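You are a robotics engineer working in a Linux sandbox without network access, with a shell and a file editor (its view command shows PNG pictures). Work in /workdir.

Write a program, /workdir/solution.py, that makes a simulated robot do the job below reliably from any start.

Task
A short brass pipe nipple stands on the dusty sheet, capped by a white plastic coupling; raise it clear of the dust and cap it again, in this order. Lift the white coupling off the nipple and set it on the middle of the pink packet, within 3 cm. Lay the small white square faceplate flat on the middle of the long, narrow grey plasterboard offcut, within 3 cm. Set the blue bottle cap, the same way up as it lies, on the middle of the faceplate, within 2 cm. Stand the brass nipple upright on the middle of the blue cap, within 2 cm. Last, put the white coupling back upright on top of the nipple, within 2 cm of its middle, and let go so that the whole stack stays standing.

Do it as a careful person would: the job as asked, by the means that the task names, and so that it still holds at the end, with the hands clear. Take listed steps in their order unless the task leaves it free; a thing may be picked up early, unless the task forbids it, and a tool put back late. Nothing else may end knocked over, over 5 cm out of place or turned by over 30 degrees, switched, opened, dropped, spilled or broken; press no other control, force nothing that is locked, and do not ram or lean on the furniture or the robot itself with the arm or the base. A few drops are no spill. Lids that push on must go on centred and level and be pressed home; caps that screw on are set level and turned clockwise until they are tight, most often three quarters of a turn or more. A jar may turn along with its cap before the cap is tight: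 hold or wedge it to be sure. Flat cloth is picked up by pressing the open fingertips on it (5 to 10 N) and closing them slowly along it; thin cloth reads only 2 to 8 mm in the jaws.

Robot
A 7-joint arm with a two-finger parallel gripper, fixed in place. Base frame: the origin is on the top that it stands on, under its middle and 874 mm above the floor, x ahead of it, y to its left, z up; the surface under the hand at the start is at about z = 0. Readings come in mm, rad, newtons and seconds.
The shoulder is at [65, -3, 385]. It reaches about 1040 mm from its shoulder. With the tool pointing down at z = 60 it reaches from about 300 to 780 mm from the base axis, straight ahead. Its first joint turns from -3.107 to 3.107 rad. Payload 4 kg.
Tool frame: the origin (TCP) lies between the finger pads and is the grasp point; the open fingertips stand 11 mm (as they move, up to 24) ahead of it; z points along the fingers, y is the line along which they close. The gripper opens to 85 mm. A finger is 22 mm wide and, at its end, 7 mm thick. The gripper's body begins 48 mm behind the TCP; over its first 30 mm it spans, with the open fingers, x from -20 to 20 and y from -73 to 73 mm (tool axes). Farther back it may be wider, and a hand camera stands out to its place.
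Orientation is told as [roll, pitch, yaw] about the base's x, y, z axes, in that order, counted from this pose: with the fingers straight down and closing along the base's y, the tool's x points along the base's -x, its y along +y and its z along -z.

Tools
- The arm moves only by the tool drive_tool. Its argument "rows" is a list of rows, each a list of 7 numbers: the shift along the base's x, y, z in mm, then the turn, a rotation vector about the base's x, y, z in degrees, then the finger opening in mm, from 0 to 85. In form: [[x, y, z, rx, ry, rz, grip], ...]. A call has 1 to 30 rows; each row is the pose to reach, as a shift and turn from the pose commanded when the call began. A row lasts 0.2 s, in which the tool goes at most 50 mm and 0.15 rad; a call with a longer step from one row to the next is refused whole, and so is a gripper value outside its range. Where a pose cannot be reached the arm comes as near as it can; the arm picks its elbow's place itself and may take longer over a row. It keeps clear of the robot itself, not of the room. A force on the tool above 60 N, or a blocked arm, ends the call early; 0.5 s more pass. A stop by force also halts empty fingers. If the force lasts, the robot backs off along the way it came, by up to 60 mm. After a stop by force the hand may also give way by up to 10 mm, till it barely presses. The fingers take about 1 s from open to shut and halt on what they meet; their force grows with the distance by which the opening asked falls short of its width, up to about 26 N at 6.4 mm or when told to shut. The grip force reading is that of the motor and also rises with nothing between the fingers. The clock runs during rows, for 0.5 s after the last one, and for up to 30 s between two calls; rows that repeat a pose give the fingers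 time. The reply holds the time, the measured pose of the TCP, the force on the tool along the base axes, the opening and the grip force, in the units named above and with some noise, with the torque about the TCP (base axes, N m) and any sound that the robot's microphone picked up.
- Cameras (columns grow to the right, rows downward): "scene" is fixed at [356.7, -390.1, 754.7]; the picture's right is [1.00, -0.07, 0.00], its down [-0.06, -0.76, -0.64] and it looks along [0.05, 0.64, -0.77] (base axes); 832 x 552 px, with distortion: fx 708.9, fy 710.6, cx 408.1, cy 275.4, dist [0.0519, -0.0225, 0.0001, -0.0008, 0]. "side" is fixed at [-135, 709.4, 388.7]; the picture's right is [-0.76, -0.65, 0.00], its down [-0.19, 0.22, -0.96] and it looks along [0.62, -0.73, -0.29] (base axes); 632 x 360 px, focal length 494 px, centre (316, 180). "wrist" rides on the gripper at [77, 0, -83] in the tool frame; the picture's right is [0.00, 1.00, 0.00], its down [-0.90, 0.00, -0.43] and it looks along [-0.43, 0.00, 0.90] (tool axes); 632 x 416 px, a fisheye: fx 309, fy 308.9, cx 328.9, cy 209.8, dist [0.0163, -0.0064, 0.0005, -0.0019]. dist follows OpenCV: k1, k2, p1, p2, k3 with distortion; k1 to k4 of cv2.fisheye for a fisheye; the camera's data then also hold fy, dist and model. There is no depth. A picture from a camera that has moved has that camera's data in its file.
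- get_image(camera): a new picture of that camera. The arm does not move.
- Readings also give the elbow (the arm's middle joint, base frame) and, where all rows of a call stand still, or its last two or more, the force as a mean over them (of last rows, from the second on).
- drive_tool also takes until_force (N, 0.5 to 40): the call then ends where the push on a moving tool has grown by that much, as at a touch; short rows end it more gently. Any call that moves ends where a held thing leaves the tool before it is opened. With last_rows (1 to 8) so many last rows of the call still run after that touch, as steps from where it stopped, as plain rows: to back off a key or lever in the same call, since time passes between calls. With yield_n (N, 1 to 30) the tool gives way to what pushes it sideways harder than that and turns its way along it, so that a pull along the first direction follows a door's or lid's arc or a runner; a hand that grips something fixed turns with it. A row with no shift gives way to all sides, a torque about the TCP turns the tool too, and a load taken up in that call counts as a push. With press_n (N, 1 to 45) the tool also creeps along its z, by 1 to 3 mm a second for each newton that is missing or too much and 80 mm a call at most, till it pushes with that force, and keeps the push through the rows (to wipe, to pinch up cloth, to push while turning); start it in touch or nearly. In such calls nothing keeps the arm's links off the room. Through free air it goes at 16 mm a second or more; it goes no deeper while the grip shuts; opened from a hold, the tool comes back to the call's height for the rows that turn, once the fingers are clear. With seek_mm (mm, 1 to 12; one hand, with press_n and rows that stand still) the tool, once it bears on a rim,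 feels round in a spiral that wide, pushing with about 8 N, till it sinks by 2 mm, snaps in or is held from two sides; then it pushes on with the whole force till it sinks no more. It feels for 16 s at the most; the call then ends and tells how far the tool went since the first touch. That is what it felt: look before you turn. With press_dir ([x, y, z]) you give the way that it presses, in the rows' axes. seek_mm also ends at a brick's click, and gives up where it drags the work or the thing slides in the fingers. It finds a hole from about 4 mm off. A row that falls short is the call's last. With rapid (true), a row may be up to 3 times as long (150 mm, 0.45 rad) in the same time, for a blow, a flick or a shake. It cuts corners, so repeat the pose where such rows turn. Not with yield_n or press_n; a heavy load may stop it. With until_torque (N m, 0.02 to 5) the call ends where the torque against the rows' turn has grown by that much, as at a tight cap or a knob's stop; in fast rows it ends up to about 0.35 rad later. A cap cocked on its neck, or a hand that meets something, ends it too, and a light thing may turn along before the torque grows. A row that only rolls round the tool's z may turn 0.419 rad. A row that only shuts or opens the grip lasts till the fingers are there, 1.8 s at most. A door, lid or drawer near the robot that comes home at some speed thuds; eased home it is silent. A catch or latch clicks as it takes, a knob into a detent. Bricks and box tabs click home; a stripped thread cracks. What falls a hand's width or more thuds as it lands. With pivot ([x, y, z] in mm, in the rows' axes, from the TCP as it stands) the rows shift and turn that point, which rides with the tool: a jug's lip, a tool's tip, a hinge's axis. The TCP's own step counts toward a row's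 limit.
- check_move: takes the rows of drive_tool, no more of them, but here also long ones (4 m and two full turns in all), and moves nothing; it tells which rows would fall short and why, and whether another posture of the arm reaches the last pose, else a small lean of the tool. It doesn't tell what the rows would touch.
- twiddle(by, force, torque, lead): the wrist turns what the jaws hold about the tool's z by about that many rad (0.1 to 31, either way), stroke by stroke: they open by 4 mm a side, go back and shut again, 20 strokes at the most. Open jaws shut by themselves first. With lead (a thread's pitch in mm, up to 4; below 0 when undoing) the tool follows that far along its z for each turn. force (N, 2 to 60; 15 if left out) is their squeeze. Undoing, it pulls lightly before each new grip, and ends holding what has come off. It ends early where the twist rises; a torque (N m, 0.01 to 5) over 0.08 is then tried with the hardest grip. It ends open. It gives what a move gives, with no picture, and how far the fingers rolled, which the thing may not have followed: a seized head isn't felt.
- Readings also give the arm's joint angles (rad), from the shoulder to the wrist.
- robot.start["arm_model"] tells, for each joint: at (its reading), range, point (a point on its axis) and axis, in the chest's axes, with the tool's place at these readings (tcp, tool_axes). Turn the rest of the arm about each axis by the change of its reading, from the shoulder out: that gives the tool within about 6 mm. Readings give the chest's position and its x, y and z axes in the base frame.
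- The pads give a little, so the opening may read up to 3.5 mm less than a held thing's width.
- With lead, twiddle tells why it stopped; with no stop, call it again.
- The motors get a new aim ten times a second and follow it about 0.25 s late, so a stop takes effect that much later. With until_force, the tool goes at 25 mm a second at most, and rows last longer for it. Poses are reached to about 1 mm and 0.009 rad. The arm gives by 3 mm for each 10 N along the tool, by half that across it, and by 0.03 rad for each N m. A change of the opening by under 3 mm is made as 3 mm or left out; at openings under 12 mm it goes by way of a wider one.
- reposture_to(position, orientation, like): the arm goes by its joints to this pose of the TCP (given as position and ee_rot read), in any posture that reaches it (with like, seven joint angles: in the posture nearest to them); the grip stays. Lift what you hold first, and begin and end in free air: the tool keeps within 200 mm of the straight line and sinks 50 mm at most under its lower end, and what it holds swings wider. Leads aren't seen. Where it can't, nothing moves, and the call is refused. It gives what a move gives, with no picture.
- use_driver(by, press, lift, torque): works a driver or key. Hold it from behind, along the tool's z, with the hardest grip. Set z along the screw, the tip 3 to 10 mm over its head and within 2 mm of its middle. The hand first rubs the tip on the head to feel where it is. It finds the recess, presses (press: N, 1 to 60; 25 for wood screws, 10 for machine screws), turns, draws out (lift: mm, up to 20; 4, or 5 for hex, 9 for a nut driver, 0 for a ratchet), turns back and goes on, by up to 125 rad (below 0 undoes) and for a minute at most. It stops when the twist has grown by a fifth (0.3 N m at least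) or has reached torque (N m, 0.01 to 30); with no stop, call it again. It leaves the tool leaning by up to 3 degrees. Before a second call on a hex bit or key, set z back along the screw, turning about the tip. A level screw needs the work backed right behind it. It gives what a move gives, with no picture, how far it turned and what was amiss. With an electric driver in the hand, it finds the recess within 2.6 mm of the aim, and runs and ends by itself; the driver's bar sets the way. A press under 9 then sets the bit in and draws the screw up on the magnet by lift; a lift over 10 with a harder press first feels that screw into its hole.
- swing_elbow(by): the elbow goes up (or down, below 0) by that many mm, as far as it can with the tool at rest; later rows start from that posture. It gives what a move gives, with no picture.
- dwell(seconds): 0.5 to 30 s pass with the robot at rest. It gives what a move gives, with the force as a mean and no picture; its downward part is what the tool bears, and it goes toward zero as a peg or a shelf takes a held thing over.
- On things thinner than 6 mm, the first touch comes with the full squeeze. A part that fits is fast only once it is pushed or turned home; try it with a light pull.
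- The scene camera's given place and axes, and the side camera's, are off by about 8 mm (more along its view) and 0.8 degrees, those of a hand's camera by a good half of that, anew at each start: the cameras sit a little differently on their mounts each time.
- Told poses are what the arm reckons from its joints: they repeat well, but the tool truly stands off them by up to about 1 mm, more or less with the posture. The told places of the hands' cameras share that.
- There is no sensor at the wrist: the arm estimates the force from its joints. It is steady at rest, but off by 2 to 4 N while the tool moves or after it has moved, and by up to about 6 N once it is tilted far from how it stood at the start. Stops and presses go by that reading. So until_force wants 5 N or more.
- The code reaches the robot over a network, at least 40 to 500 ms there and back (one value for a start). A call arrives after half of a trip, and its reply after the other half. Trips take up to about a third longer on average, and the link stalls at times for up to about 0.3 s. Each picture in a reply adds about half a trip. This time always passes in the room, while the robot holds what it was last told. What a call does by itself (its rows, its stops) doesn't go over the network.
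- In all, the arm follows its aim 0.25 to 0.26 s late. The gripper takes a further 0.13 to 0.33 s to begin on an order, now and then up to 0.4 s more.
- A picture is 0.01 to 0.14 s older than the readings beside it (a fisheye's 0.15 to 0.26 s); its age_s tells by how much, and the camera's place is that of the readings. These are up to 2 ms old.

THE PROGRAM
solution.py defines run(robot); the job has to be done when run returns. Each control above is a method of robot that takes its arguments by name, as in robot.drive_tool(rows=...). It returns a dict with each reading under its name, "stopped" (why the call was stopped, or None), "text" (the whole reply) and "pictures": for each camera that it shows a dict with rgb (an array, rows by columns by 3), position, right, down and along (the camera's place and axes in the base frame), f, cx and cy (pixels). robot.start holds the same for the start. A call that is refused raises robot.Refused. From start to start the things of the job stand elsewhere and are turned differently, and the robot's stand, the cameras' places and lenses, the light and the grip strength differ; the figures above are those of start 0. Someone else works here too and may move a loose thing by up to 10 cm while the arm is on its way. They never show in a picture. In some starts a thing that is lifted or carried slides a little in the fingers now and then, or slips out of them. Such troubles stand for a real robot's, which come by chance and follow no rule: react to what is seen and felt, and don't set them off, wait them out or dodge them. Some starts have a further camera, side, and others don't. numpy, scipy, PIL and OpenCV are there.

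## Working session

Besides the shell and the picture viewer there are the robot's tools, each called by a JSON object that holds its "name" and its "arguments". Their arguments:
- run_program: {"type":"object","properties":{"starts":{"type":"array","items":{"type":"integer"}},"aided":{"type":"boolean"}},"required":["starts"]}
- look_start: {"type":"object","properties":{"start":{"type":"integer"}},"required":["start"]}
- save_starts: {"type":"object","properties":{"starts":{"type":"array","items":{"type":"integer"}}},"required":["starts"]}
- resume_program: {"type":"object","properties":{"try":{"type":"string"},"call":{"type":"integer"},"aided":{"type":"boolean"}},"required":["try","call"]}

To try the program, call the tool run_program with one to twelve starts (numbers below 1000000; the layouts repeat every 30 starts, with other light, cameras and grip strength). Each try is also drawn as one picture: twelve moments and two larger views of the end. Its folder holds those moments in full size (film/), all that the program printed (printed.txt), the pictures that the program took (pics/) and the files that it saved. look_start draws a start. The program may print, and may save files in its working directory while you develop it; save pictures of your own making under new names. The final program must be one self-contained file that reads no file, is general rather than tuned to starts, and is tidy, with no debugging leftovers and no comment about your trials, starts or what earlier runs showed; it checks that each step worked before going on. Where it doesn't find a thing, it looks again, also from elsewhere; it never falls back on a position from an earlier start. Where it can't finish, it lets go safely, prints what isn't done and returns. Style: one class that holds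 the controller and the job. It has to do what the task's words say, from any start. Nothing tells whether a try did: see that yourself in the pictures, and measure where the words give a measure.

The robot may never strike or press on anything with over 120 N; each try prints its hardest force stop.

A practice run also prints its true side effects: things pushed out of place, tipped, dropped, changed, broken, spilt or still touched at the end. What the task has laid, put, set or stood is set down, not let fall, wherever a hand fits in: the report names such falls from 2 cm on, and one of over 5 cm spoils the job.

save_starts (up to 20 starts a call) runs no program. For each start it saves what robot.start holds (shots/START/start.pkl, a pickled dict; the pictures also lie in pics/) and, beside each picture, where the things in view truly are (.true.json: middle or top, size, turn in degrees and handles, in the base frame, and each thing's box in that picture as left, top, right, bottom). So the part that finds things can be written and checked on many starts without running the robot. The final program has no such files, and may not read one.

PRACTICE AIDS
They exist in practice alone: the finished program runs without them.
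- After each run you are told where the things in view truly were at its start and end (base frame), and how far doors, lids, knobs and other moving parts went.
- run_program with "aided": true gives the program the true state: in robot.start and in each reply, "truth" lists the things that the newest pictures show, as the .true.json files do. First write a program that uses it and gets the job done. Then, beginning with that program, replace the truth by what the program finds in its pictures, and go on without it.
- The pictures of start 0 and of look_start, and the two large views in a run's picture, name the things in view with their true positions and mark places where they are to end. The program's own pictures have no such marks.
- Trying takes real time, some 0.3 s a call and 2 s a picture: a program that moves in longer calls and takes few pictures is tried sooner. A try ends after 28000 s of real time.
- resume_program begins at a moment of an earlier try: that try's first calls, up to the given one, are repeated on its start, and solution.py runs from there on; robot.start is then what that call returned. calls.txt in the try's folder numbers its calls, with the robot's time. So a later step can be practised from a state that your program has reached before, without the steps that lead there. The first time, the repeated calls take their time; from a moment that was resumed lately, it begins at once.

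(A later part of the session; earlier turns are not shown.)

```bash
cd /workdir; ls; ls dev; cp dev/main.py dev/main_v3.py; sed -n 1,420p dev/main.py
```

```text
dev
pics
runs
shots
solution.py
start0
_inj.py
aided1.py
build.sh
bundle.pkl
c.jpg
chk.py
col.py
crop.py
data.py
ed.py
inject.py
lm.py
m.jpg
m_scene_0.jpg
m_scene_12.jpg
m_scene_24.jpg
main.py
main_v1.py
main_v2.py
mont.py
rp.py
slide.py
slides.py
stage.py
sum.py
sum2.py
t1.py
t10.py
t11.py
t12.pkl
t12.py
t2.py
t3.py
t4.py
t5.py
t6.py
t7.py
t8.py
t9.py
tail.py
vis.py
"""Uncap a brass nipple, stack offcut, faceplate, bottle cap and nipple, and cap it again.

Everything is found with the hand camera, by fitting each thing's outline to the picture's edges.
Poses are 4x4 matrices in the base frame (mm). A thing's frame lies at its middle with z up. The
hand's frame lies at the TCP with z up the fingers, y along their closing and the camera at -x.
"""
from itertools import combinations, product
from types import SimpleNamespace as Record

import cv2
import numpy as np
from scipy.ndimage import map_coordinates
from scipy.optimize import least_squares
from scipy.spatial.transform import Rotation


# ---------------------------------------------------------------------------------- geometry

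def pose(position=(0, 0, 0), yaw=0.0, pitch=0.0, roll=0.0):
    """A pose from a position and angles in degrees."""
    matrix = np.eye(4)
    matrix[:3, :3] = Rotation.from_euler("xyz", [roll, pitch, yaw], degrees=True).as_matrix()
    matrix[:3, 3] = position
    return matrix


def nudged(matrix, change):
    """The pose shifted by change[:3] and turned on the spot by change[3:] (degrees)."""
    result = shifted(matrix, change[:3])
    result[:3, :3] = cv2.Rodrigues(np.radians(change[3:]))[0] @ matrix[:3, :3]
    return result


def shifted(matrix, shift):
    result = matrix.copy()
    result[:3, 3] += shift
    return result


def placed(matrix, points):
    return np.asarray(points) @ matrix[:3, :3].T + matrix[:3, 3]


def yaw_of(matrix):
    """Heading in degrees, taken from the y axis, which a pitch leaves level."""
    return np.degrees(np.arctan2(-matrix[0, 1], matrix[1, 1]))


def tilt_of(matrix):
    return np.degrees(np.arccos(np.clip(matrix[2, 2], -1, 1)))


def apart(first, second):
    """Level distance between two poses."""
    return np.linalg.norm(first[:2, 3] - second[:2, 3])


def wrapped(angle, period=360.0):
    return (angle + period / 2) % period - period / 2


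def ramp(values, low, high):
    return np.clip((values - low) / (high - low), 0, 1)


def ring(radius, z, corners=48):
    angle = np.arange(corners) * 2 * np.pi / corners
    return np.column_stack([radius * np.cos(angle), radius * np.sin(angle), np.full(corners, z)])


def prism(radius, half_height, corners=48):
    return np.vstack([ring(radius, -half_height, corners), ring(radius, half_height, corners)])


def oblong(half_x, half_y, z, rounding=0.0):
    points = placed(pose(yaw=11.25), ring(rounding, z, 16))
    signs = np.repeat([[1, 1], [-1, 1], [-1, -1], [1, -1]], 4, axis=0)
    points[:, :2] += signs * [half_x - rounding, half_y - rounding]
    return points


def block(xs, ys, zs):
    return np.array(list(product(xs, ys, zs)), float)


def fingertip(opening):
    """How far the fingertips stand ahead of the TCP; they swing on 57 mm links."""
    return np.sqrt(57.15 ** 2 - (opening / 2 - 5.6) ** 2) - 32.7


def gripper_parts(opening):
    """Convex pieces that enclose the fingers and the palm, in the hand's frame."""
    inner, tip = opening / 2, -fingertip(opening)
    side = [block((-11, 11), (inner, inner + 7.5), (tip, tip + 38)),
            np.vstack([block((-11, 11), (inner + 7, inner + 11), (tip + 6,)),
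                       block((-14, 14), (inner + 6, inner + 22), (tip + 44,))]),
            np.vstack([block((-18, 18), (inner + 3, inner + 30), (tip + 40,)),
                       block((-20, 20), (10, min(73, inner + 58)), (62,))])]
    return side + [part * [1, -1, 1] for part in side] + [block((-20, 20), (-45, 45), (50, 78))]


def wireframe(parts):
    """Points along all lines between the corners of each piece."""
    return np.vstack([np.linspace(a, b, int(np.linalg.norm(b - a) / 10) + 2)
                      for part in parts for a, b in combinations(part, 2)])


# ---------------------------------------------------------------------------------- the job

# half: half sizes of the upright thing. seat: height over its middle at which it bears another.
# symmetry: turn in degrees after which it looks the same (0: round). bore: radius of its hole.
# rests: tilts at which it can lie, each with the height of its middle. parts: its convex pieces.
# width: what the jaws read on it. lip: how far over its foot the fingertips hold it.
SHAPES = {
    "coupling": Record(
        colour="pale", half=(16, 16, 19), seat=19, symmetry=0, bore=12.05, rests={0: 19, 90: 16},
        width=32, lip=4, parts=[prism(15.9, 19), prism(16.7, 2.9)]),
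    "nipple": Record(
        colour="brass", half=(13, 13, 20), seat=5, symmetry=60, bore=7.2,
        rests={0: 20, 74: 15.6, 90: 13}, width=26, lip=3,
        parts=[prism(10.45, 19.8), prism(14.7, 5.3, 6)]),
    "cap": Record(
        colour="blue", half=(20, 20, 9), seat=9, symmetry=0, bore=None, rests={0: 9},
        width=40, lip=1.5, parts=[np.vstack([ring(20.15, -9), ring(20.15, 7), ring(18.9, 9)])]),
    "faceplate": Record(
        colour="pale", half=(41, 41, 4.5), seat=4.5, symmetry=90, bore=None, rests={0: 4.5},
        width=82, lip=0,
        parts=[np.vstack([oblong(41.1, 41.1, -3.2, 3.5), oblong(40.9, 40.9, 2.1, 3.5)])]),
    "offcut": Record(
        colour="pale", half=(80, 35, 6.25), seat=6.25, symmetry=180, bore=None, rests={0: 6.25},
        parts=[np.vstack([oblong(80, 35, -5.2), oblong(80, 35, 5.5)])]),
    "packet": Record(
        colour="pink", half=(75, 30, 10), seat=10, symmetry=180, bore=None, rests={0: 10},
        parts=[np.vstack([oblong(75.2, 28.7, -0.7), oblong(55, 23, 6.5)])]),
}
FLAT = ("faceplate", "offcut", "packet")
# What goes on what, and how near the middle the program wants it (mm).
UNCAP = ("coupling", "packet", 15)
STACK = [("faceplate", "offcut", 15), ("cap", "faceplate", 12), ("nipple", "cap", 9),
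         ("coupling", "nipple", 5)]

PANEL_TOP = 8.5             # over the faceplate's middle; its raised panel hides the cap's foot
WRIST_PARTS = [block((-100, -55), (-22, 22), (62, 110)), block((-40, 55), (-42, 42), (80, 140)),
               block((-85, 48), (-48, 48), (140, 200))]
UP = np.array([0.0, 0.0, 1.0])
SLIDE, SLIDE_AND_RISE, TUMBLE = np.eye(6)[[0, 1, 5]], np.eye(6)[[0, 1, 2, 5]], np.eye(6)
EDGE_CHANNELS = {"pale": (0.15, 0.25, 0.6), "pink": (1.0, -2.0, 1.0), "blue": (-1.3, 0.0, 1.0),
                 "brass": (1.3, 0.0, -1.3), "bore": (-1.0, -1.0, 0.0)}
WIDE_REACH = (16, 10, 6, 4, 2.5)
SURE, FAIR, FAINT = 0.8, 0.62, 0.35  # scores: search no more; act on it; it is still where it was
MAP_CELL, MAP_SIZE = 4.0, 600
CLUTTER_HEIGHT = 28.0       # assumed for whatever is neither sheet nor a thing of the job
CARRY_GAP = 16.0            # things are carried low, so that a slip does no harm
TOUCH = 6.5                 # newtons
MAX_MOVES, MAX_MISHAPS = 24, 5


def foot_of(name, where):
    return placed(where, (0, 0, -SHAPES[name].half[2]))


def seat_of(name, where):
    return placed(where, (0, 0, SHAPES[name].seat))


def solid(name, where):
    return [placed(where, part) for part in SHAPES[name].parts]


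def box_of(name):
    return block(*[(-half, half) for half in SHAPES[name].half])


def top_of(name, where):
    return placed(where, box_of(name))[:, 2].max()


# ---------------------------------------------------------------------------------- pictures

def read_colours(rgb):
    """The picture relative to the brown sheet's colour, and each pixel's likeness to each class."""
    smooth = cv2.GaussianBlur(rgb.astype(np.float32), (0, 0), 0.7) + 8
    logs = np.log(cv2.GaussianBlur(smooth, (0, 0), 0.8))
    red, blue = logs[..., 0] - logs[..., 1], logs[..., 2] - logs[..., 1]
    brown = (red - blue > 0.17) & (red - blue < 0.55) & (red > 0.03) & (blue < -0.04)
    sheet = np.median(logs[brown] if brown.any() else logs.reshape(-1, 3), axis=0)
    logs = logs - sheet
    red, blue, light = logs[..., 0] - logs[..., 1], logs[..., 2] - logs[..., 1], logs[..., 1]
    return smooth / np.exp(sheet), {
        "pale": ramp(blue - red, 0.08, 0.16) * ramp(blue - red, 0.55, 0.4)
        * ramp(red + blue, 0.3, 0.15) * ramp(light, -0.15, 0.1),
        "pink": ramp(red + blue, 0.2, 0.35) * ramp(red, -0.02, 0.06),
        "blue": ramp(blue - red, 0.4, 0.55),
        "brass": ramp(red - blue, 0.15, 0.35),
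        "sheet": ramp(np.hypot(red, blue), 0.16, 0.1) * ramp(light, 0.42, 0.3)}


def black_corners(rgb):
    """Mask of the picture's corners that lie outside the fisheye's circle."""
    black = cv2.morphologyEx(np.uint8(rgb.max(axis=2) < 6), cv2.MORPH_OPEN, np.ones((9, 9)))
    labels = cv2.connectedComponents(black)[1]
    corners = labels[[0, 0, -1, -1], [0, -1, 0, -1]]
    return cv2.dilate(np.uint8(np.isin(labels, corners[corners > 0])), np.ones((9, 9)))


def project(lens, camera, points):
    """Pixels (column, row) of points, for a camera at that pose."""
    x, y, z = np.moveaxis((points - camera[:3, 3]) @ camera[:3, :3], -1, 0)
    k = lens.get("dist", np.zeros(5))
    radius = np.maximum(np.hypot(x, y), 1e-9)
    angle = np.minimum(np.arctan2(radius, z), 1.5)
    if lens.get("model") == "fisheye":
        s = angle ** 2
        gain = angle * (1 + s * (k[0] + s * (k[1] + s * (k[2] + s * k[3])))) / radius
    else:
        s = np.minimum(np.tan(angle) ** 2, 2)
        gain = np.tan(angle) * (1 + s * (k[0] + s * (k[1] + s * k[4]))) / radius
    return np.stack([lens["cx"] + lens["f"] * gain * x,
                     lens["cy"] + lens.get("fy", lens["f"]) * gain * y], axis=-1)


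def silhouette(view, corners):
    """Points, some 2.5 pixels apart, round the outline of a convex piece."""
    rays = corners - view.camera[:3, 3]
    ahead = rays.mean(axis=0) / np.linalg.norm(rays.mean(axis=0))
    across = np.linalg.svd(ahead[None])[2][1:]
    flat = view.lens["f"] * (rays @ across.T) / np.maximum(rays @ ahead, 1)[:, None]
    order = cv2.convexHull(flat.astype(np.float32), returnPoints=False)[:, 0]
    order = np.append(order, order[0])
    length = np.append(0, np.cumsum(np.linalg.norm(np.diff(flat[order], axis=0), axis=1)))
    steps = np.linspace(0, length[-1], int(np.clip(length[-1] / 2.5, 24, 240)), endpoint=False)
    return np.column_stack([np.interp(steps, length, corners[order, axis]) for axis in range(3)])


def covered(view, parts, margin=0):
    """Mask of the pixels that these convex pieces cover."""
    mask = np.zeros(view.rgb.shape[:2], np.uint8)
    for part in parts:
        if (part.mean(axis=0) - view.camera[:3, 3]) @ view.camera[:3, 2] > 0:
            pixels = project(view.lens, view.camera, silhouette(view, part))
            cv2.fillPoly(mask, [np.round(pixels * 8).astype(np.int32)], 1, shift=3)
    return cv2.dilate(mask, np.ones((2 * margin + 1,) * 2, np.uint8))


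def sample(image, pixels, outside=0.0, order=1):
    return map_coordinates(image, [pixels[..., 1], pixels[..., 0]], order=order, cval=outside)


def visible_outline(view, name, where, hidden):
    """The visible stretches of a thing's outline and of the rim of its bore, and their share."""
    shape, parts = SHAPES[name], solid(name, where)
    if name == "cap" and view.faceplate is not None and apart(where, view.faceplate) < 25:
        parts[0][:, 2] = np.maximum(parts[0][:, 2], view.faceplate[2, 3] + PANEL_TOP)
    loops = [(silhouette(view, part), shape.colour) for part in parts]
    outlines = [project(view.lens, view.camera, loop).astype(np.float32) for loop, _ in loops]
    eye = placed(np.linalg.inv(where), view.camera[:3, 3])
    if shape.bore and abs(eye[2]) - shape.half[2] > 0.4 * np.hypot(eye[0], eye[1]):
        loops.append((placed(where, ring(shape.bore, np.sign(eye[2]) * shape.half[2])), "bore"))
    stretches, total = [], 0
    for index, (loop, colour) in enumerate(loops):
        pixels = project(view.lens, view.camera, loop)
        tangents = np.roll(pixels, -1, axis=0) - np.roll(pixels, 1, axis=0)
        normals = tangents[:, ::-1] * [1, -1] / (np.linalg.norm(tangents, axis=1)[:, None] + 1e-9)
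        normals *= np.sign(np.sum(normals * (pixels - pixels.mean(axis=0))))
        free = np.ones(len(loop), bool)
        for other, outline in enumerate(outlines):
            if other != index and colour != "bore":
                free &= [cv2.pointPolygonTest(outline, tuple(pixel), False) < 0 for pixel in pixels]
        total += free.sum()
        free &= sample(hidden, pixels, outside=1, order=0) == 0
        stretches.append((loop[free], pixels[free], normals[free], colour))
    return stretches, sum(len(stretch[0]) for stretch in stretches) / max(total, 1)


def match_edges(view, name, where, hidden, reach):
    """Pair a thing's outline with the picture's edges within reach pixels, weighted by contrast."""
    stretches, visible = visible_outline(view, name, where, hidden)
    offsets = np.arange(-reach - 1, reach + 1.01, 0.5)
    nearness = np.exp(-0.5 * (offsets[2:-2] / (0.8 * reach)) ** 2)
    found = []
    for points, pixels, normals, colour in stretches:
        lines = pixels[:, None] + offsets[:, None] * normals[:, None]
        profiles = sample(view.channels[colour], lines, outside=np.nan)
        falls = np.nan_to_num(profiles[:, :-2] - profiles[:, 2:])
        if colour == "pale":  # in the shade a white thing may be darker than what is behind it
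            falls = np.maximum(falls, -0.4 * falls)
        falls[sample(hidden, lines[:, 1:-1], outside=1, order=0) > 0] = 0
        peaks = (falls[:, 1:-1] >= falls[:, :-2]) & (falls[:, 1:-1] > falls[:, 2:])
        best = 1 + np.argmax(np.where(peaks, falls[:, 1:-1] * nearness, -1), axis=1)
        rows = np.arange(len(best))
        before, peak, after = (falls[rows, best + step] for step in (-1, 0, 1))
        fine = np.clip(0.5 * (after - before) / np.maximum(2 * peak - before - after, 1e-6), -1, 1)
        edges = pixels + (offsets[best + 1] + 0.5 * fine)[:, None] * normals
        weights = ramp(peak, 0.025, 0.08) * peaks[rows, best - 1]
        found.append((points, normals, edges, weights, np.full(len(rows), colour != "bore")))
    points, normals, edges, weights, outer = (np.concatenate(column) for column in zip(*found))
    return Record(points=placed(np.linalg.inv(where), points), normals=normals, edges=edges,
                  weights=weights, outer=outer, visible=visible)


def misfit(lens, camera, where, match):
    """Signed distances in pixels from the matched edges to the outline."""
    pixels = project(lens, camera, placed(where, match.points))
    return np.sum((pixels - match.edges) * match.normals, axis=1)


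def fit(view, name, where, hidden, freedom, reaches=(10, 6, 4, 2.5, 2.5)):
    """Refine a pose by the edges, along the six-vectors of freedom only, and score it (0 to 1)."""
    for reach in reaches:
        match = match_edges(view, name, where, hidden, reach)
        if match.weights.sum() < 10:
            return Record(pose=where, score=0.0, match=match)
        errors = misfit(view.lens, view.camera, where, match)
        slopes = np.column_stack([misfit(view.lens, view.camera, nudged(where, 0.1 * way), match)
                                  - errors for way in freedom]) / 0.1
        change = np.zeros(len(freedom))
        for scale in (1.0, 0.5, 0.25, 0.2):
            weights = match.weights / (1 + ((errors + slopes @ change) / (scale * reach)) ** 2)
            normal = slopes.T @ (weights[:, None] * slopes) + 0.3 * np.eye(len(freedom))
            change = -np.linalg.solve(normal, slopes.T @ (weights * errors))
        where = nudged(where, change @ freedom)
    slack = 2.0 if name == "packet" else 1.0  # a soft packet keeps its shape only roughly
    match = match_edges(view, name, where, hidden, 2.5 * slack)
    inside = (covered(view, solid(name, where)) > 0) & (hidden == 0)
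    if match.weights.sum() < 10 or not inside.any():
        return Record(pose=where, score=0.0, match=match)
    errors = np.abs(misfit(view.lens, view.camera, where, match))
    support = match.weights * ramp(errors / slack, 2.0, 0.5)
    without_bore = support[match.outer].sum() / max(match.outer.sum(), 10)  # its rim may be faint
    colour = view.colours[SHAPES[name].colour][inside].mean()
    score = max(support.mean(), without_bore - 0.12) * ramp(colour, 0.15, 0.5)
    return Record(pose=where, score=score, match=match)


def best_of(results):
    return max(results, key=lambda result: result.score, default=Record(score=0.0))


def candidates(view, name, hidden, centre, span):
    """Likely poses of a thing: where its footprint best matches its colour, seen from above."""
    shape = SHAPES[name]
    angular = shape.symmetry > 60
    cell = 3.0 if angular else 2.0
    axis = np.arange(-span, span + cell, cell)
    x, y = np.meshgrid(centre[0] + axis, centre[1] + axis)
    pixels = project(view.lens, view.camera, np.dstack([x, y, np.full_like(x, centre[2])]))
    evidence = (2 * view.colours[shape.colour] - 1) * (hidden == 0)
    plan = cv2.remap(evidence.astype(np.float32), pixels.astype(np.float32), None, cv2.INTER_LINEAR)
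    size = int(np.hypot(*shape.half[:2]) / cell) + 7
    u, v = np.meshgrid(*[np.arange(-size, size + 1) * cell] * 2)
    yaws = np.arange(0, shape.symmetry, 7.5) if angular else [0.0]
    scores = []
    for yaw in np.radians(yaws):
        along, across = u * np.cos(yaw) + v * np.sin(yaw), v * np.cos(yaw) - u * np.sin(yaw)
        beyond = (np.maximum(abs(along) - shape.half[0], abs(across) - shape.half[1]) if angular
                  else np.hypot(u, v) - shape.half[0] - 3)
        core, rim = beyond < -2, (beyond > 2) & (beyond < 11)
        kernel = (core / core.sum() - rim / rim.sum()) / 2
        scores.append(cv2.filter2D(plan, -1, kernel, borderType=cv2.BORDER_CONSTANT))
    score, turn = np.max(scores, axis=0), np.argmax(scores, axis=0)
    poses = []
    while len(poses) < 5 and score.max() > 0.25:
        at = np.unravel_index(np.argmax(score), score.shape)
        poses.append(pose((x[at], y[at], centre[2]), yaws[turn[at]]))
        score[np.hypot(x - x[at], y - y[at]) < 0.8 * shape.half[1]] = 0
    return poses


def cells(points):
    """Index of the height map's cell (row, column) under each point."""
    index = np.round(points[..., :2] / MAP_CELL).astype(int) + MAP_SIZE // 2
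    index = np.clip(index, 0, MAP_SIZE - 1)
    return index[..., 1], index[..., 0]


def widened(heights, margin):
    size = 2 * int(round(margin / MAP_CELL)) + 1
    return cv2.dilate(heights, cv2.getStructuringElement(cv2.MORPH_ELLIPSE, (size, size)))


def gap(points, heights):
    """The least height of the points over the height map."""
    return np.min(points[..., 2] - heights[cells(points)], axis=-1)


# ---------------------------------------------------------------------------------- the robot

class Stacker:
    """Controller and job. A RuntimeError is a mishap to recover from; a LookupError ends it."""

    def __init__(self, robot):
        self.robot = robot
        self.reading = robot.start
        self.grip = 85.0
        self.things = {}            # name -> pose, as last seen
        self.last_seen = {}         # name -> position, kept when a thing goes missing
        self.set_down = set()       # (name, base) pairs that the hand has set down and checked
        self.held = None            # name of the thing in the fingers
        self.in_hand = None         # its pose in the hand's frame
        self.clutter = np.zeros((MAP_SIZE, MAP_SIZE), np.float32)
        self.calibrated = False

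        camera = self.told_camera(robot.start["pictures"]["wrist"])
        self.mount = self.told_mount = np.linalg.inv(self.hand) @ camera
        joints = np.array(robot.start["arm_model"]["point"]) + robot.start["chest position"]
        self.shoulder = np.append(joints[0, :2], joints[1, 2])
        upper, fore = np.linalg.norm(joints[[3, 5]] - joints[[1, 3]], axis=1)
        self.reach = upper + fore
        self.fold = abs(upper + fore * np.exp(1j * robot.start["arm_model"]["range"][3][1]))
        self.wrist = placed(np.linalg.inv(self.hand), joints[5])

    # ------------------------------------------------------------------ moving

    @property
    def hand(self):
        roll, pitch, yaw = np.degrees(self.reading["ee_rot"])
        return pose(self.reading["position"], yaw, pitch, roll)

    def azimuth(self, position):
        x, y = position[:2] - self.shoulder[:2]
```

```bash
cd /workdir; sed -n 420,800p dev/main.py
```

```text
        x, y = position[:2] - self.shoulder[:2]
        return np.degrees(np.arctan2(y, x))

    def twist(self, hand):
        """Turn of the hand in degrees from the middle of the last joint's range."""
        return wrapped(yaw_of(hand) - self.azimuth(hand[:3, 3]) + 180)

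    def leeway(self, hand):
        """How far the wrist is, at that pose, from the arm's longest and shortest reach (mm)."""
        distance = np.linalg.norm(placed(hand, self.wrist) - self.shoulder)
        return min(self.reach - distance, distance - self.fold)

    def within_reach(self, hand, leeway):
        """The pose, drawn in or pushed out as far as the arm's reach demands."""
        outward = pose(yaw=self.azimuth(hand[:3, 3]))[:3, 0]
        options = [shifted(hand, way * outward) for way in sorted(range(-400, 200, 5), key=abs)]
        return next((option for option in options if self.leeway(option) >= leeway), hand)

    def awkwardness(self, hand):
        """A cost that grows toward the ends of the wrist's turn and of the arm's reach."""
        twist = abs(self.twist(hand))
        spare = min(self.leeway(shifted(hand, rise * UP)) for rise in (0, 45, 90))
        return (0.02 * twist + 0.5 * max(twist - 105, 0) + 0.2 * max(25 - spare, 0)
                + 1000 * (spare < 4 or twist > 160))

    def drive(self, rows, **options):
        """Run rows (shift and turn); tell whether a touch ended them; raise on any other stop."""
        rows = [[float(value) for value in row] + [float(self.grip)] for row in rows]
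        self.reading = self.robot.drive_tool(rows=rows, **options)
        stopped = self.reading["stopped"] or ""
        if self.held and ("left the tool" in stopped or not self.holding()):
            name, self.held = self.held, None
            self.last_seen[name] = (self.hand @ self.in_hand)[:3, 3]
            raise RuntimeError(f"the {name} slipped out of the fingers")
        if stopped and not (options and "as much as was asked" in stopped):
            raise RuntimeError(f"the arm was stopped: {stopped}")
        return bool(stopped)

    def holding(self):
        return self.reading["opening"] > self.grip + 1.2 and self.reading["grasp_force"] > 5

    def shift(self, vector, step=10.0, **options):
        """Move straight by a vector, step mm a row, without turning."""
        count = int(np.clip(np.ceil(np.linalg.norm(vector) / step), 1, 29))
        shares = np.minimum(np.arange(1, count + 2) / count, 1)
        return self.drive([[*(share * np.asarray(vector)), 0, 0, 0] for share in shares], **options)

    def set_grip(self, opening):
        self.grip = opening
        self.drive([[0] * 6] * 3)

    def coordinates(self, hand):
        """Position, yaw, pitch and roll, with the yaw counted the way the last joint can turn."""
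        roll, pitch, _ = Rotation.from_matrix(hand[:3, :3]).as_euler("xyz", degrees=True)
        yaw = self.azimuth(hand[:3, 3]) - 180 + self.twist(hand)
        return np.array([*hand[:3, 3], yaw, pitch, roll])

    def present_coordinates(self):
        """The hand's coordinates now, with the yaw on the side to which the wrist is wound."""
        now, joints = self.coordinates(self.hand), np.degrees(self.reading["joint angles"])
        if abs(self.twist(self.hand)) > 135:
            wound = self.azimuth(now) - 180 + joints[6]
            now[3] = wound + wrapped(now[3] - wound)
        return now

    def follow(self, path):
        """Follow a path of coordinates smoothly, gently if a thing is held."""
        steps = np.abs(np.diff(path, axis=0))
        pace = np.maximum(np.linalg.norm(steps[:, :3], axis=1) / (20 if self.held else 40),
                          np.linalg.norm(steps[:, 3:], axis=1) / 7.5)
        clock = np.append(0, np.cumsum(pace + 1e-6))
        ease = np.minimum(np.arange(1, int(np.ceil(clock[-1])) + 4) / 3, 1)
        ticks = np.cumsum(np.minimum(ease, ease[::-1]))
        ticks *= clock[-1] / ticks[-1]
        stations = np.column_stack([np.interp(ticks, clock, column) for column in path.T])
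        poses = [pose(station[:3], *station[3:]) for station in stations]
        for part in np.array_split(np.arange(len(poses)), -(-len(poses) // 23)):
            start = self.hand
            rows = [[*(poses[i][:3, 3] - start[:3, 3]), *Rotation.from_matrix(
                poses[i][:3, :3] @ start[:3, :3].T).as_rotvec(degrees=True)] for i in part]
            self.drive(rows + rows[-1:] * (2 if part[-1] == len(poses) - 1 else 0))
            miss = np.linalg.norm((self.hand - poses[part[-1]])[:3, 3])
            if miss > 6 or "out of reach" in self.reading["text"]:
                raise RuntimeError("the arm fell short of its path")

    def go(self, hand):
        """Move straight to a pose of the hand."""
        self.follow(np.array([self.present_coordinates(), self.coordinates(hand)]))

    def settle(self, hand, point, tolerance):
        """Correct in small steps till that point of the hand is where the pose would put it."""
        for patience in np.linspace(1, 2, 12):
            error = placed(hand, point) - placed(self.hand, point)
            if np.linalg.norm(error[:2]) < patience * tolerance and abs(error[2]) < 1.2:
                return
            self.shift(0.6 * error)

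    # ------------------------------------------------------------------ keeping clear

    def heights(self, without=None):
        """Map of how high things stand over the sheet."""
        heights = self.clutter.copy()
        for name, where in self.things.items():
            if name != without:
                rows, columns = cells(np.vstack(solid(name, where)))
                footprint = np.zeros_like(heights)
                hull = cv2.convexHull(np.column_stack([columns, rows]).astype(np.int32))
                cv2.fillConvexPoly(footprint, hull, float(top_of(name, where)))
                heights = np.maximum(heights, footprint)
        return heights

    def body(self, opening):
        """Points all over the hand and what it holds, in the hand's frame."""
        parts = gripper_parts(opening) + WRIST_PARTS
        return wireframe(parts + ([placed(self.in_hand, box_of(self.held))] if self.held else []))

    def cheapest(self, hands, costs, opening, without=None):
        """Of some poses of the hand, the one best clear of things and easiest on the arm."""
        heights, body = self.heights(without), self.body(opening)
        near, wide = widened(heights, 4), widened(heights, 16)
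        totals = [cost + self.awkwardness(hand) + 3 * max(-gap(placed(hand, body), near) - 2, 0)
                  + 0.4 * max(-gap(placed(hand, body), wide) - 2, 0)
                  for hand, cost in zip(hands, costs)]
        if min(totals) >= 1000:
            raise LookupError("the place is out of the arm's reach")
        return hands[int(np.argmin(totals))]

    def travel(self, goal, heights=None):
        """Go to a pose clear of everything: empty over the top, loaded low, round tall things."""
        heights = widened(self.heights() if heights is None else heights, 12)
        body, margin = self.body(self.reading["opening"]), CARRY_GAP if self.held else 25.0
        start, end = self.present_coordinates(), self.coordinates(goal)
        line = end[:2] - start[:2]
        aside = np.array([-line[1], line[0]]) / max(np.linalg.norm(line), 60)
        count = int(max(np.linalg.norm(line) / 8, abs(end - start)[3:].max() / 6)) + 3
        share = np.linspace(0, 1, count)
        routes = []
        for detour, bend in product((0, -45, 45, -90, 90, -135, 135), (0.5, 0.25, 0.75)):
            path = start + share[:, None] * (end - start)
            path[:, :2] += detour * np.interp(share, (0, bend, 1), (0, 1, 0))[:, None] * aside
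            level = [pose((*point[:2], 0), *point[3:]) for point in path]
            needed = np.array([margin - gap(placed(hand, body), heights) for hand in level])
            run = np.append(0, np.cumsum(np.linalg.norm(np.diff(path[:, :2], axis=0), axis=1)))
            floor = np.zeros_like(share) if self.held else path[:, 2].copy()
            floor[[0, -1]] = start[2], end[2]
            slack = 0.8 * np.maximum(abs(run[:, None] - run) - 10, 0)
            path[:, 2] = np.max(np.maximum(needed, floor) - slack, axis=1)
            strain = sum(max(8 - self.leeway(shifted(hand, z * UP)), 0)
                         for hand, z in zip(level, path[:, 2]))
            cost = 0.05 * run[-1] + path[:, 2].mean() + 0.5 * path[:, 2].max() + 10 * strain
            routes.append((cost, path))
            if not self.held and strain == 0:
                break
        path = min(routes, key=lambda route: route[0])[1]
        if path[0, 2] > start[2] + 3:
            self.shift((path[0, 2] - start[2]) * UP, 8 if self.held else 25)
        self.follow(np.vstack([self.present_coordinates(), path[1:]]))

    def hover(self, position, z, twist=0.0):
        """Bring the hand over a place, or as near as it reaches, to look at it."""
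        hand = pose((*position[:2], z), self.azimuth(position) - 180 + twist)
        self.travel(self.within_reach(hand @ pose((70 if self.held else 0, 0, 0)), 40))

    def unwind(self):
        """Bring the arm back to its plain posture, elbow up, high over the sheet."""
        self.shift(max(240 - self.hand[2, 3], 1) * UP, 15)
        heading = np.radians(self.azimuth(self.hand[:3, 3]))
        x, y = self.shoulder[:2] + 0.6 * self.reach * np.array([np.cos(heading), np.sin(heading)])
        try:
            self.reading = self.robot.reposture_to(
                position=[float(x), float(y), 260.0],
                orientation=[0.0, 0.0, float(wrapped(heading - np.pi, 2 * np.pi))],
                like=[float(heading), 0.5, 0.0, 1.75, 0.0, 0.9, 0.0])
        except self.robot.Refused as refusal:
            print(f"The arm stays as it is: {refusal}")

    def wound_up(self):
        """Has the elbow swung far aside, or has the wrist rolled far round?"""
        return bool(np.any(np.abs(self.reading["joint angles"])[2::2] > (1.3, 1.7, 2.8)))

    # ------------------------------------------------------------------ seeing

    @staticmethod
    def told_camera(picture):
        camera = pose(picture["position"])
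        axes = np.column_stack([picture["right"], picture["down"], picture["along"]])
        camera[:3, :3] = Rotation.from_matrix(axes).as_matrix()
        return camera

    def look(self):
        """A new view from the hand camera."""
        picture = self.robot.get_image(camera="wrist")["pictures"]["wrist"]
        hand = self.told_camera(picture) @ np.linalg.inv(self.told_mount)
        hand[:3, 3] = self.reading["position"]
        rgb, colours = read_colours(picture["rgb"])
        view = Record(lens=picture, hand=hand, camera=hand @ self.mount, rgb=rgb, colours=colours,
                      channels={name: rgb @ np.float32(mix) for name, mix in EDGE_CHANNELS.items()},
                      faceplate=self.things.get("faceplate"))
        gripper = [placed(hand, part) for part in gripper_parts(self.reading["opening"])]
        margin = 3 if self.calibrated else 20
        view.blind = black_corners(picture["rgb"]) | covered(view, gripper, margin)
        return view

    def hidden(self, view, name, z):
        """Mask of what may hide a thing at that height: the gripper, its load, higher things."""
        parts = solid(self.held, view.hand @ self.in_hand) if self.held else []
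        for other, there in self.things.items():
            if other != name and top_of(other, there) > z + 1:
                parts += solid(other, there)
        return view.blind | covered(view, parts, 3)

    def intrudes(self, name, where):
        """Would a thing at that pose reach into one of the flat things?"""
        points = placed(where, wireframe([box_of(name) * (0.9 if name in FLAT else 0.7)]))
        for other, there in self.things.items():
            depths = SHAPES[other].half - abs(placed(np.linalg.inv(there), points))
            if other != name and other in FLAT and depths.min(axis=1).max() > 2:
                return True
        return False

    def levels(self, name, position):
        """Heights at which a thing's foot could rest near that position."""
        levels = [0.0]
        if name == "coupling":
            levels.append(SHAPES["nipple"].half[2] + SHAPES["nipple"].seat)
        for other, there in self.things.items():
            local = placed(np.linalg.inv(there), position)
            if other != name and name not in ("offcut", "packet") and np.all(
                    abs(local[:2]) < np.add(SHAPES[other].half[:2], 25)):
                levels.append(seat_of(other, there)[2])
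        return levels

    def resting_poses(self, view, name, guess, tilt):
        """Ways in which a thing could rest at that tilt on the line of sight to a guessed pose."""
        shape, eye = SHAPES[name], view.camera[:3, 3]
        for level in self.levels(name, guess[:3, 3]):
            z = level + shape.rests[tilt]
            position = eye + (guess[:3, 3] - eye) * (z - eye[2]) / (guess[2, 3] - eye[2])
            if tilt:
                yaws = range(0, 180 if tilt == 90 else 360, 30)
                yield from (pose(position, yaw, tilt) @ pose(yaw=30) for yaw in yaws)
            else:
                turns = (0, 20, 40) if shape.symmetry == 60 else (0,)
                yield from (pose(position, yaw_of(guess) + turn) for turn in turns)

    def search(self, view, name):
        """The best fit of a thing anywhere in the view: upright, lying on its side, or aslant."""
        shape = SHAPES[name]
        freedom = SLIDE if self.calibrated else SLIDE_AND_RISE
        centre, span = (*view.hand[:2, 3], shape.half[2]), min(1.3 * view.camera[2, 3] + 60, 450)
        guesses = candidates(view, name, self.hidden(view, name, np.inf), centre, span)
        best = likest = Record(score=0.0)
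        for tilt, guess in product(shape.rests, guesses):
            for where in self.resting_poses(view, name, guess, tilt):
                hidden = self.hidden(view, name, where[2, 3])
                result = fit(view, name, where, hidden, freedom, WIDE_REACH)
                if result.match.visible > 0.5:
                    likest = best_of([likest, result])
                    if not (self.calibrated and self.intrudes(name, result.pose)):
                        best = best_of([best, result])
            if best.score > (0.9 if tilt else SURE):
                return best
        if self.calibrated and best.score < 0.72 and likest.score > 0.25:
            hidden = self.hidden(view, name, likest.pose[2, 3] + 10)
            aslant = fit(view, name, likest.pose, hidden, TUMBLE, (10, 8, 6, 6, 4, 4, 2.5))
            if aslant.score > max(best.score + 0.12, SURE) and 0 < aslant.pose[2, 3] < 65:
                return aslant
        return best

    def track(self, view, name):
        """The best fit of a thing near where it was, or None if that place is out of sight."""
        known = self.things[name]
        hidden = self.hidden(view, name, known[2, 3])
        if visible_outline(view, name, known, hidden)[1] < 0.2:
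            return None
        at_rest = any(abs(tilt_of(known) - tilt) < 2 for tilt in SHAPES[name].rests)
        freedom = SLIDE if at_rest else TUMBLE
        starts = [known, known @ pose(yaw=30)] if name == "nipple" else [known]
        result = best_of(fit(view, name, start, hidden, freedom) for start in starts)
        if result.score < SURE:
            wider = fit(view, name, known, hidden, freedom, (24, *WIDE_REACH))
            if wider.score > result.score + 0.1:
                return wider
        return result

    def spot(self, view, name):
        """Look for a thing in a view, first where it was; note its pose, or that it has gone."""
        tracked = self.track(view, name) if name in self.things and self.calibrated else None
        result, needed = tracked or Record(score=0.0), FAIR
        if tracked and apart(tracked.pose, self.things[name]) < 2:
            needed = FAINT
        if result.score < SURE:
            found = self.search(view, name)
            if found.score > (max(result.score + 0.05, FAIR) if tracked else 0.7):
                result = found
        if result.score >= needed:
            self.note(name, result.pose)
            return result
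        if tracked:
            del self.things[name]
        return None

    def note(self, name, where):
        self.things[name], self.last_seen[name] = where, where[:3, 3]

    def outlooks(self):
        """High viewpoints that between them cover the sheet within the arm's reach."""
        for heading, share, twist in ((0, 0.6, 90), (20, 0.6, -90), (25, 0.85, 0), (-10, 0.85, 0),
                                      (55, 0.6, 0), (-40, 0.6, 0)):
            yield self.shoulder + share * self.reach * pose(yaw=heading)[:3, 0], 290, twist

    def find(self, name):
        """Look for a thing round where it was last seen, from several sides, then everywhere."""
        near = [(self.last_seen[name], z, twist) for z, twist in ((130, 0), (180, 90), (180, -90))
                ] if name in self.last_seen else []
        for viewpoint in near + list(self.outlooks()):
            self.hover(*viewpoint)
            if self.spot(self.look(), name):
                return
        raise LookupError(f"the {name} is nowhere to be seen")

    def map_clutter(self, view):
        """Enter in the clutter map what the view shows that is neither sheet nor a known thing."""
        axis = (np.arange(MAP_SIZE) - MAP_SIZE // 2) * MAP_CELL
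        ground = np.dstack([*np.meshgrid(axis, axis), np.full((MAP_SIZE, MAP_SIZE), 5.0)])
        pixels = project(view.lens, view.camera, ground)
        known = [part for name, where in self.things.items() for part in solid(name, where)]
        seen = sample(view.blind | covered(view, known, 8), pixels, outside=1, order=0) == 0
        seen &= np.linalg.norm(ground - view.camera[:3, 3], axis=2) < 1.6 * view.camera[2, 3]
        strange = np.uint8(seen & (sample(view.colours["sheet"], pixels) < 0.5))
        strange = cv2.morphologyEx(strange, cv2.MORPH_CLOSE, np.ones((3, 3)))
        strange = cv2.morphologyEx(strange, cv2.MORPH_OPEN, np.ones((5, 5)))
        self.clutter[seen] = CLUTTER_HEIGHT * strange[seen]

    def survey(self):
        """Find the things, calibrate the camera on them, and map what else lies about."""
        wanted, views = [name for name in SHAPES if name != "nipple"], []
        for viewpoint in self.outlooks():
            self.hover(*viewpoint)
            views.append(self.look())
            for name in reversed(wanted):
                self.spot(views[-1], name)
            if len(views) > 1 and all(name in self.things for name in wanted):
                break
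        if "faceplate" not in self.things:
            raise LookupError("the faceplate is nowhere to be seen")
        if not any(self.calibrate(views if first else []) for first in (True, False, False)):
            raise LookupError("the hand camera could not be calibrated")
        self.things.clear()
        for view in views:
            view.camera = view.hand @ self.mount
            for name in reversed(wanted):
                self.spot(view, name)
        if "coupling" in self.things and foot_of("coupling", self.things["coupling"])[2] > 15:
            self.note("nipple", pose((*self.things["coupling"][:2, 3], SHAPES["nipple"].half[2])))
        for view in views:
            self.map_clutter(view)

    def calibrate(self, views):
        """Find how the camera truly sits on the hand, from flat things seen from all round."""
        views, centre = list(views), self.last_seen["faceplate"]
        side = np.sign(self.twist(self.hand))
        for aside, z, twist in ((0, 135, 90 * side), (0, 135, 0), (0, 135, -90 * side),
                                (60, 105, -45 * side), (-60, 105, -45 * side)):
            self.hover(centre + aside * pose(yaw=self.azimuth(centre) + twist)[:3, 1], z, twist)
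            views.append(self.look())
        sightings = []
        for view, name in product(views, ("faceplate", "offcut", "cap")):
            result = self.search(view, name)
            if result.score > 0.7:
                sightings.append(Record(view=view, name=name, pose=result.pose, match=result.match))
        while len(sightings) >= 6:
            mount, errors = self.adjust_mount(sightings)
            if max(errors) < 0.8:
                self.mount, self.calibrated = mount, True
                return True
            del sightings[int(np.argmax(errors))]
        return False

    def adjust_mount(self, sightings):
        """The camera mount that makes all sightings agree, and each one's error in pixels."""
```

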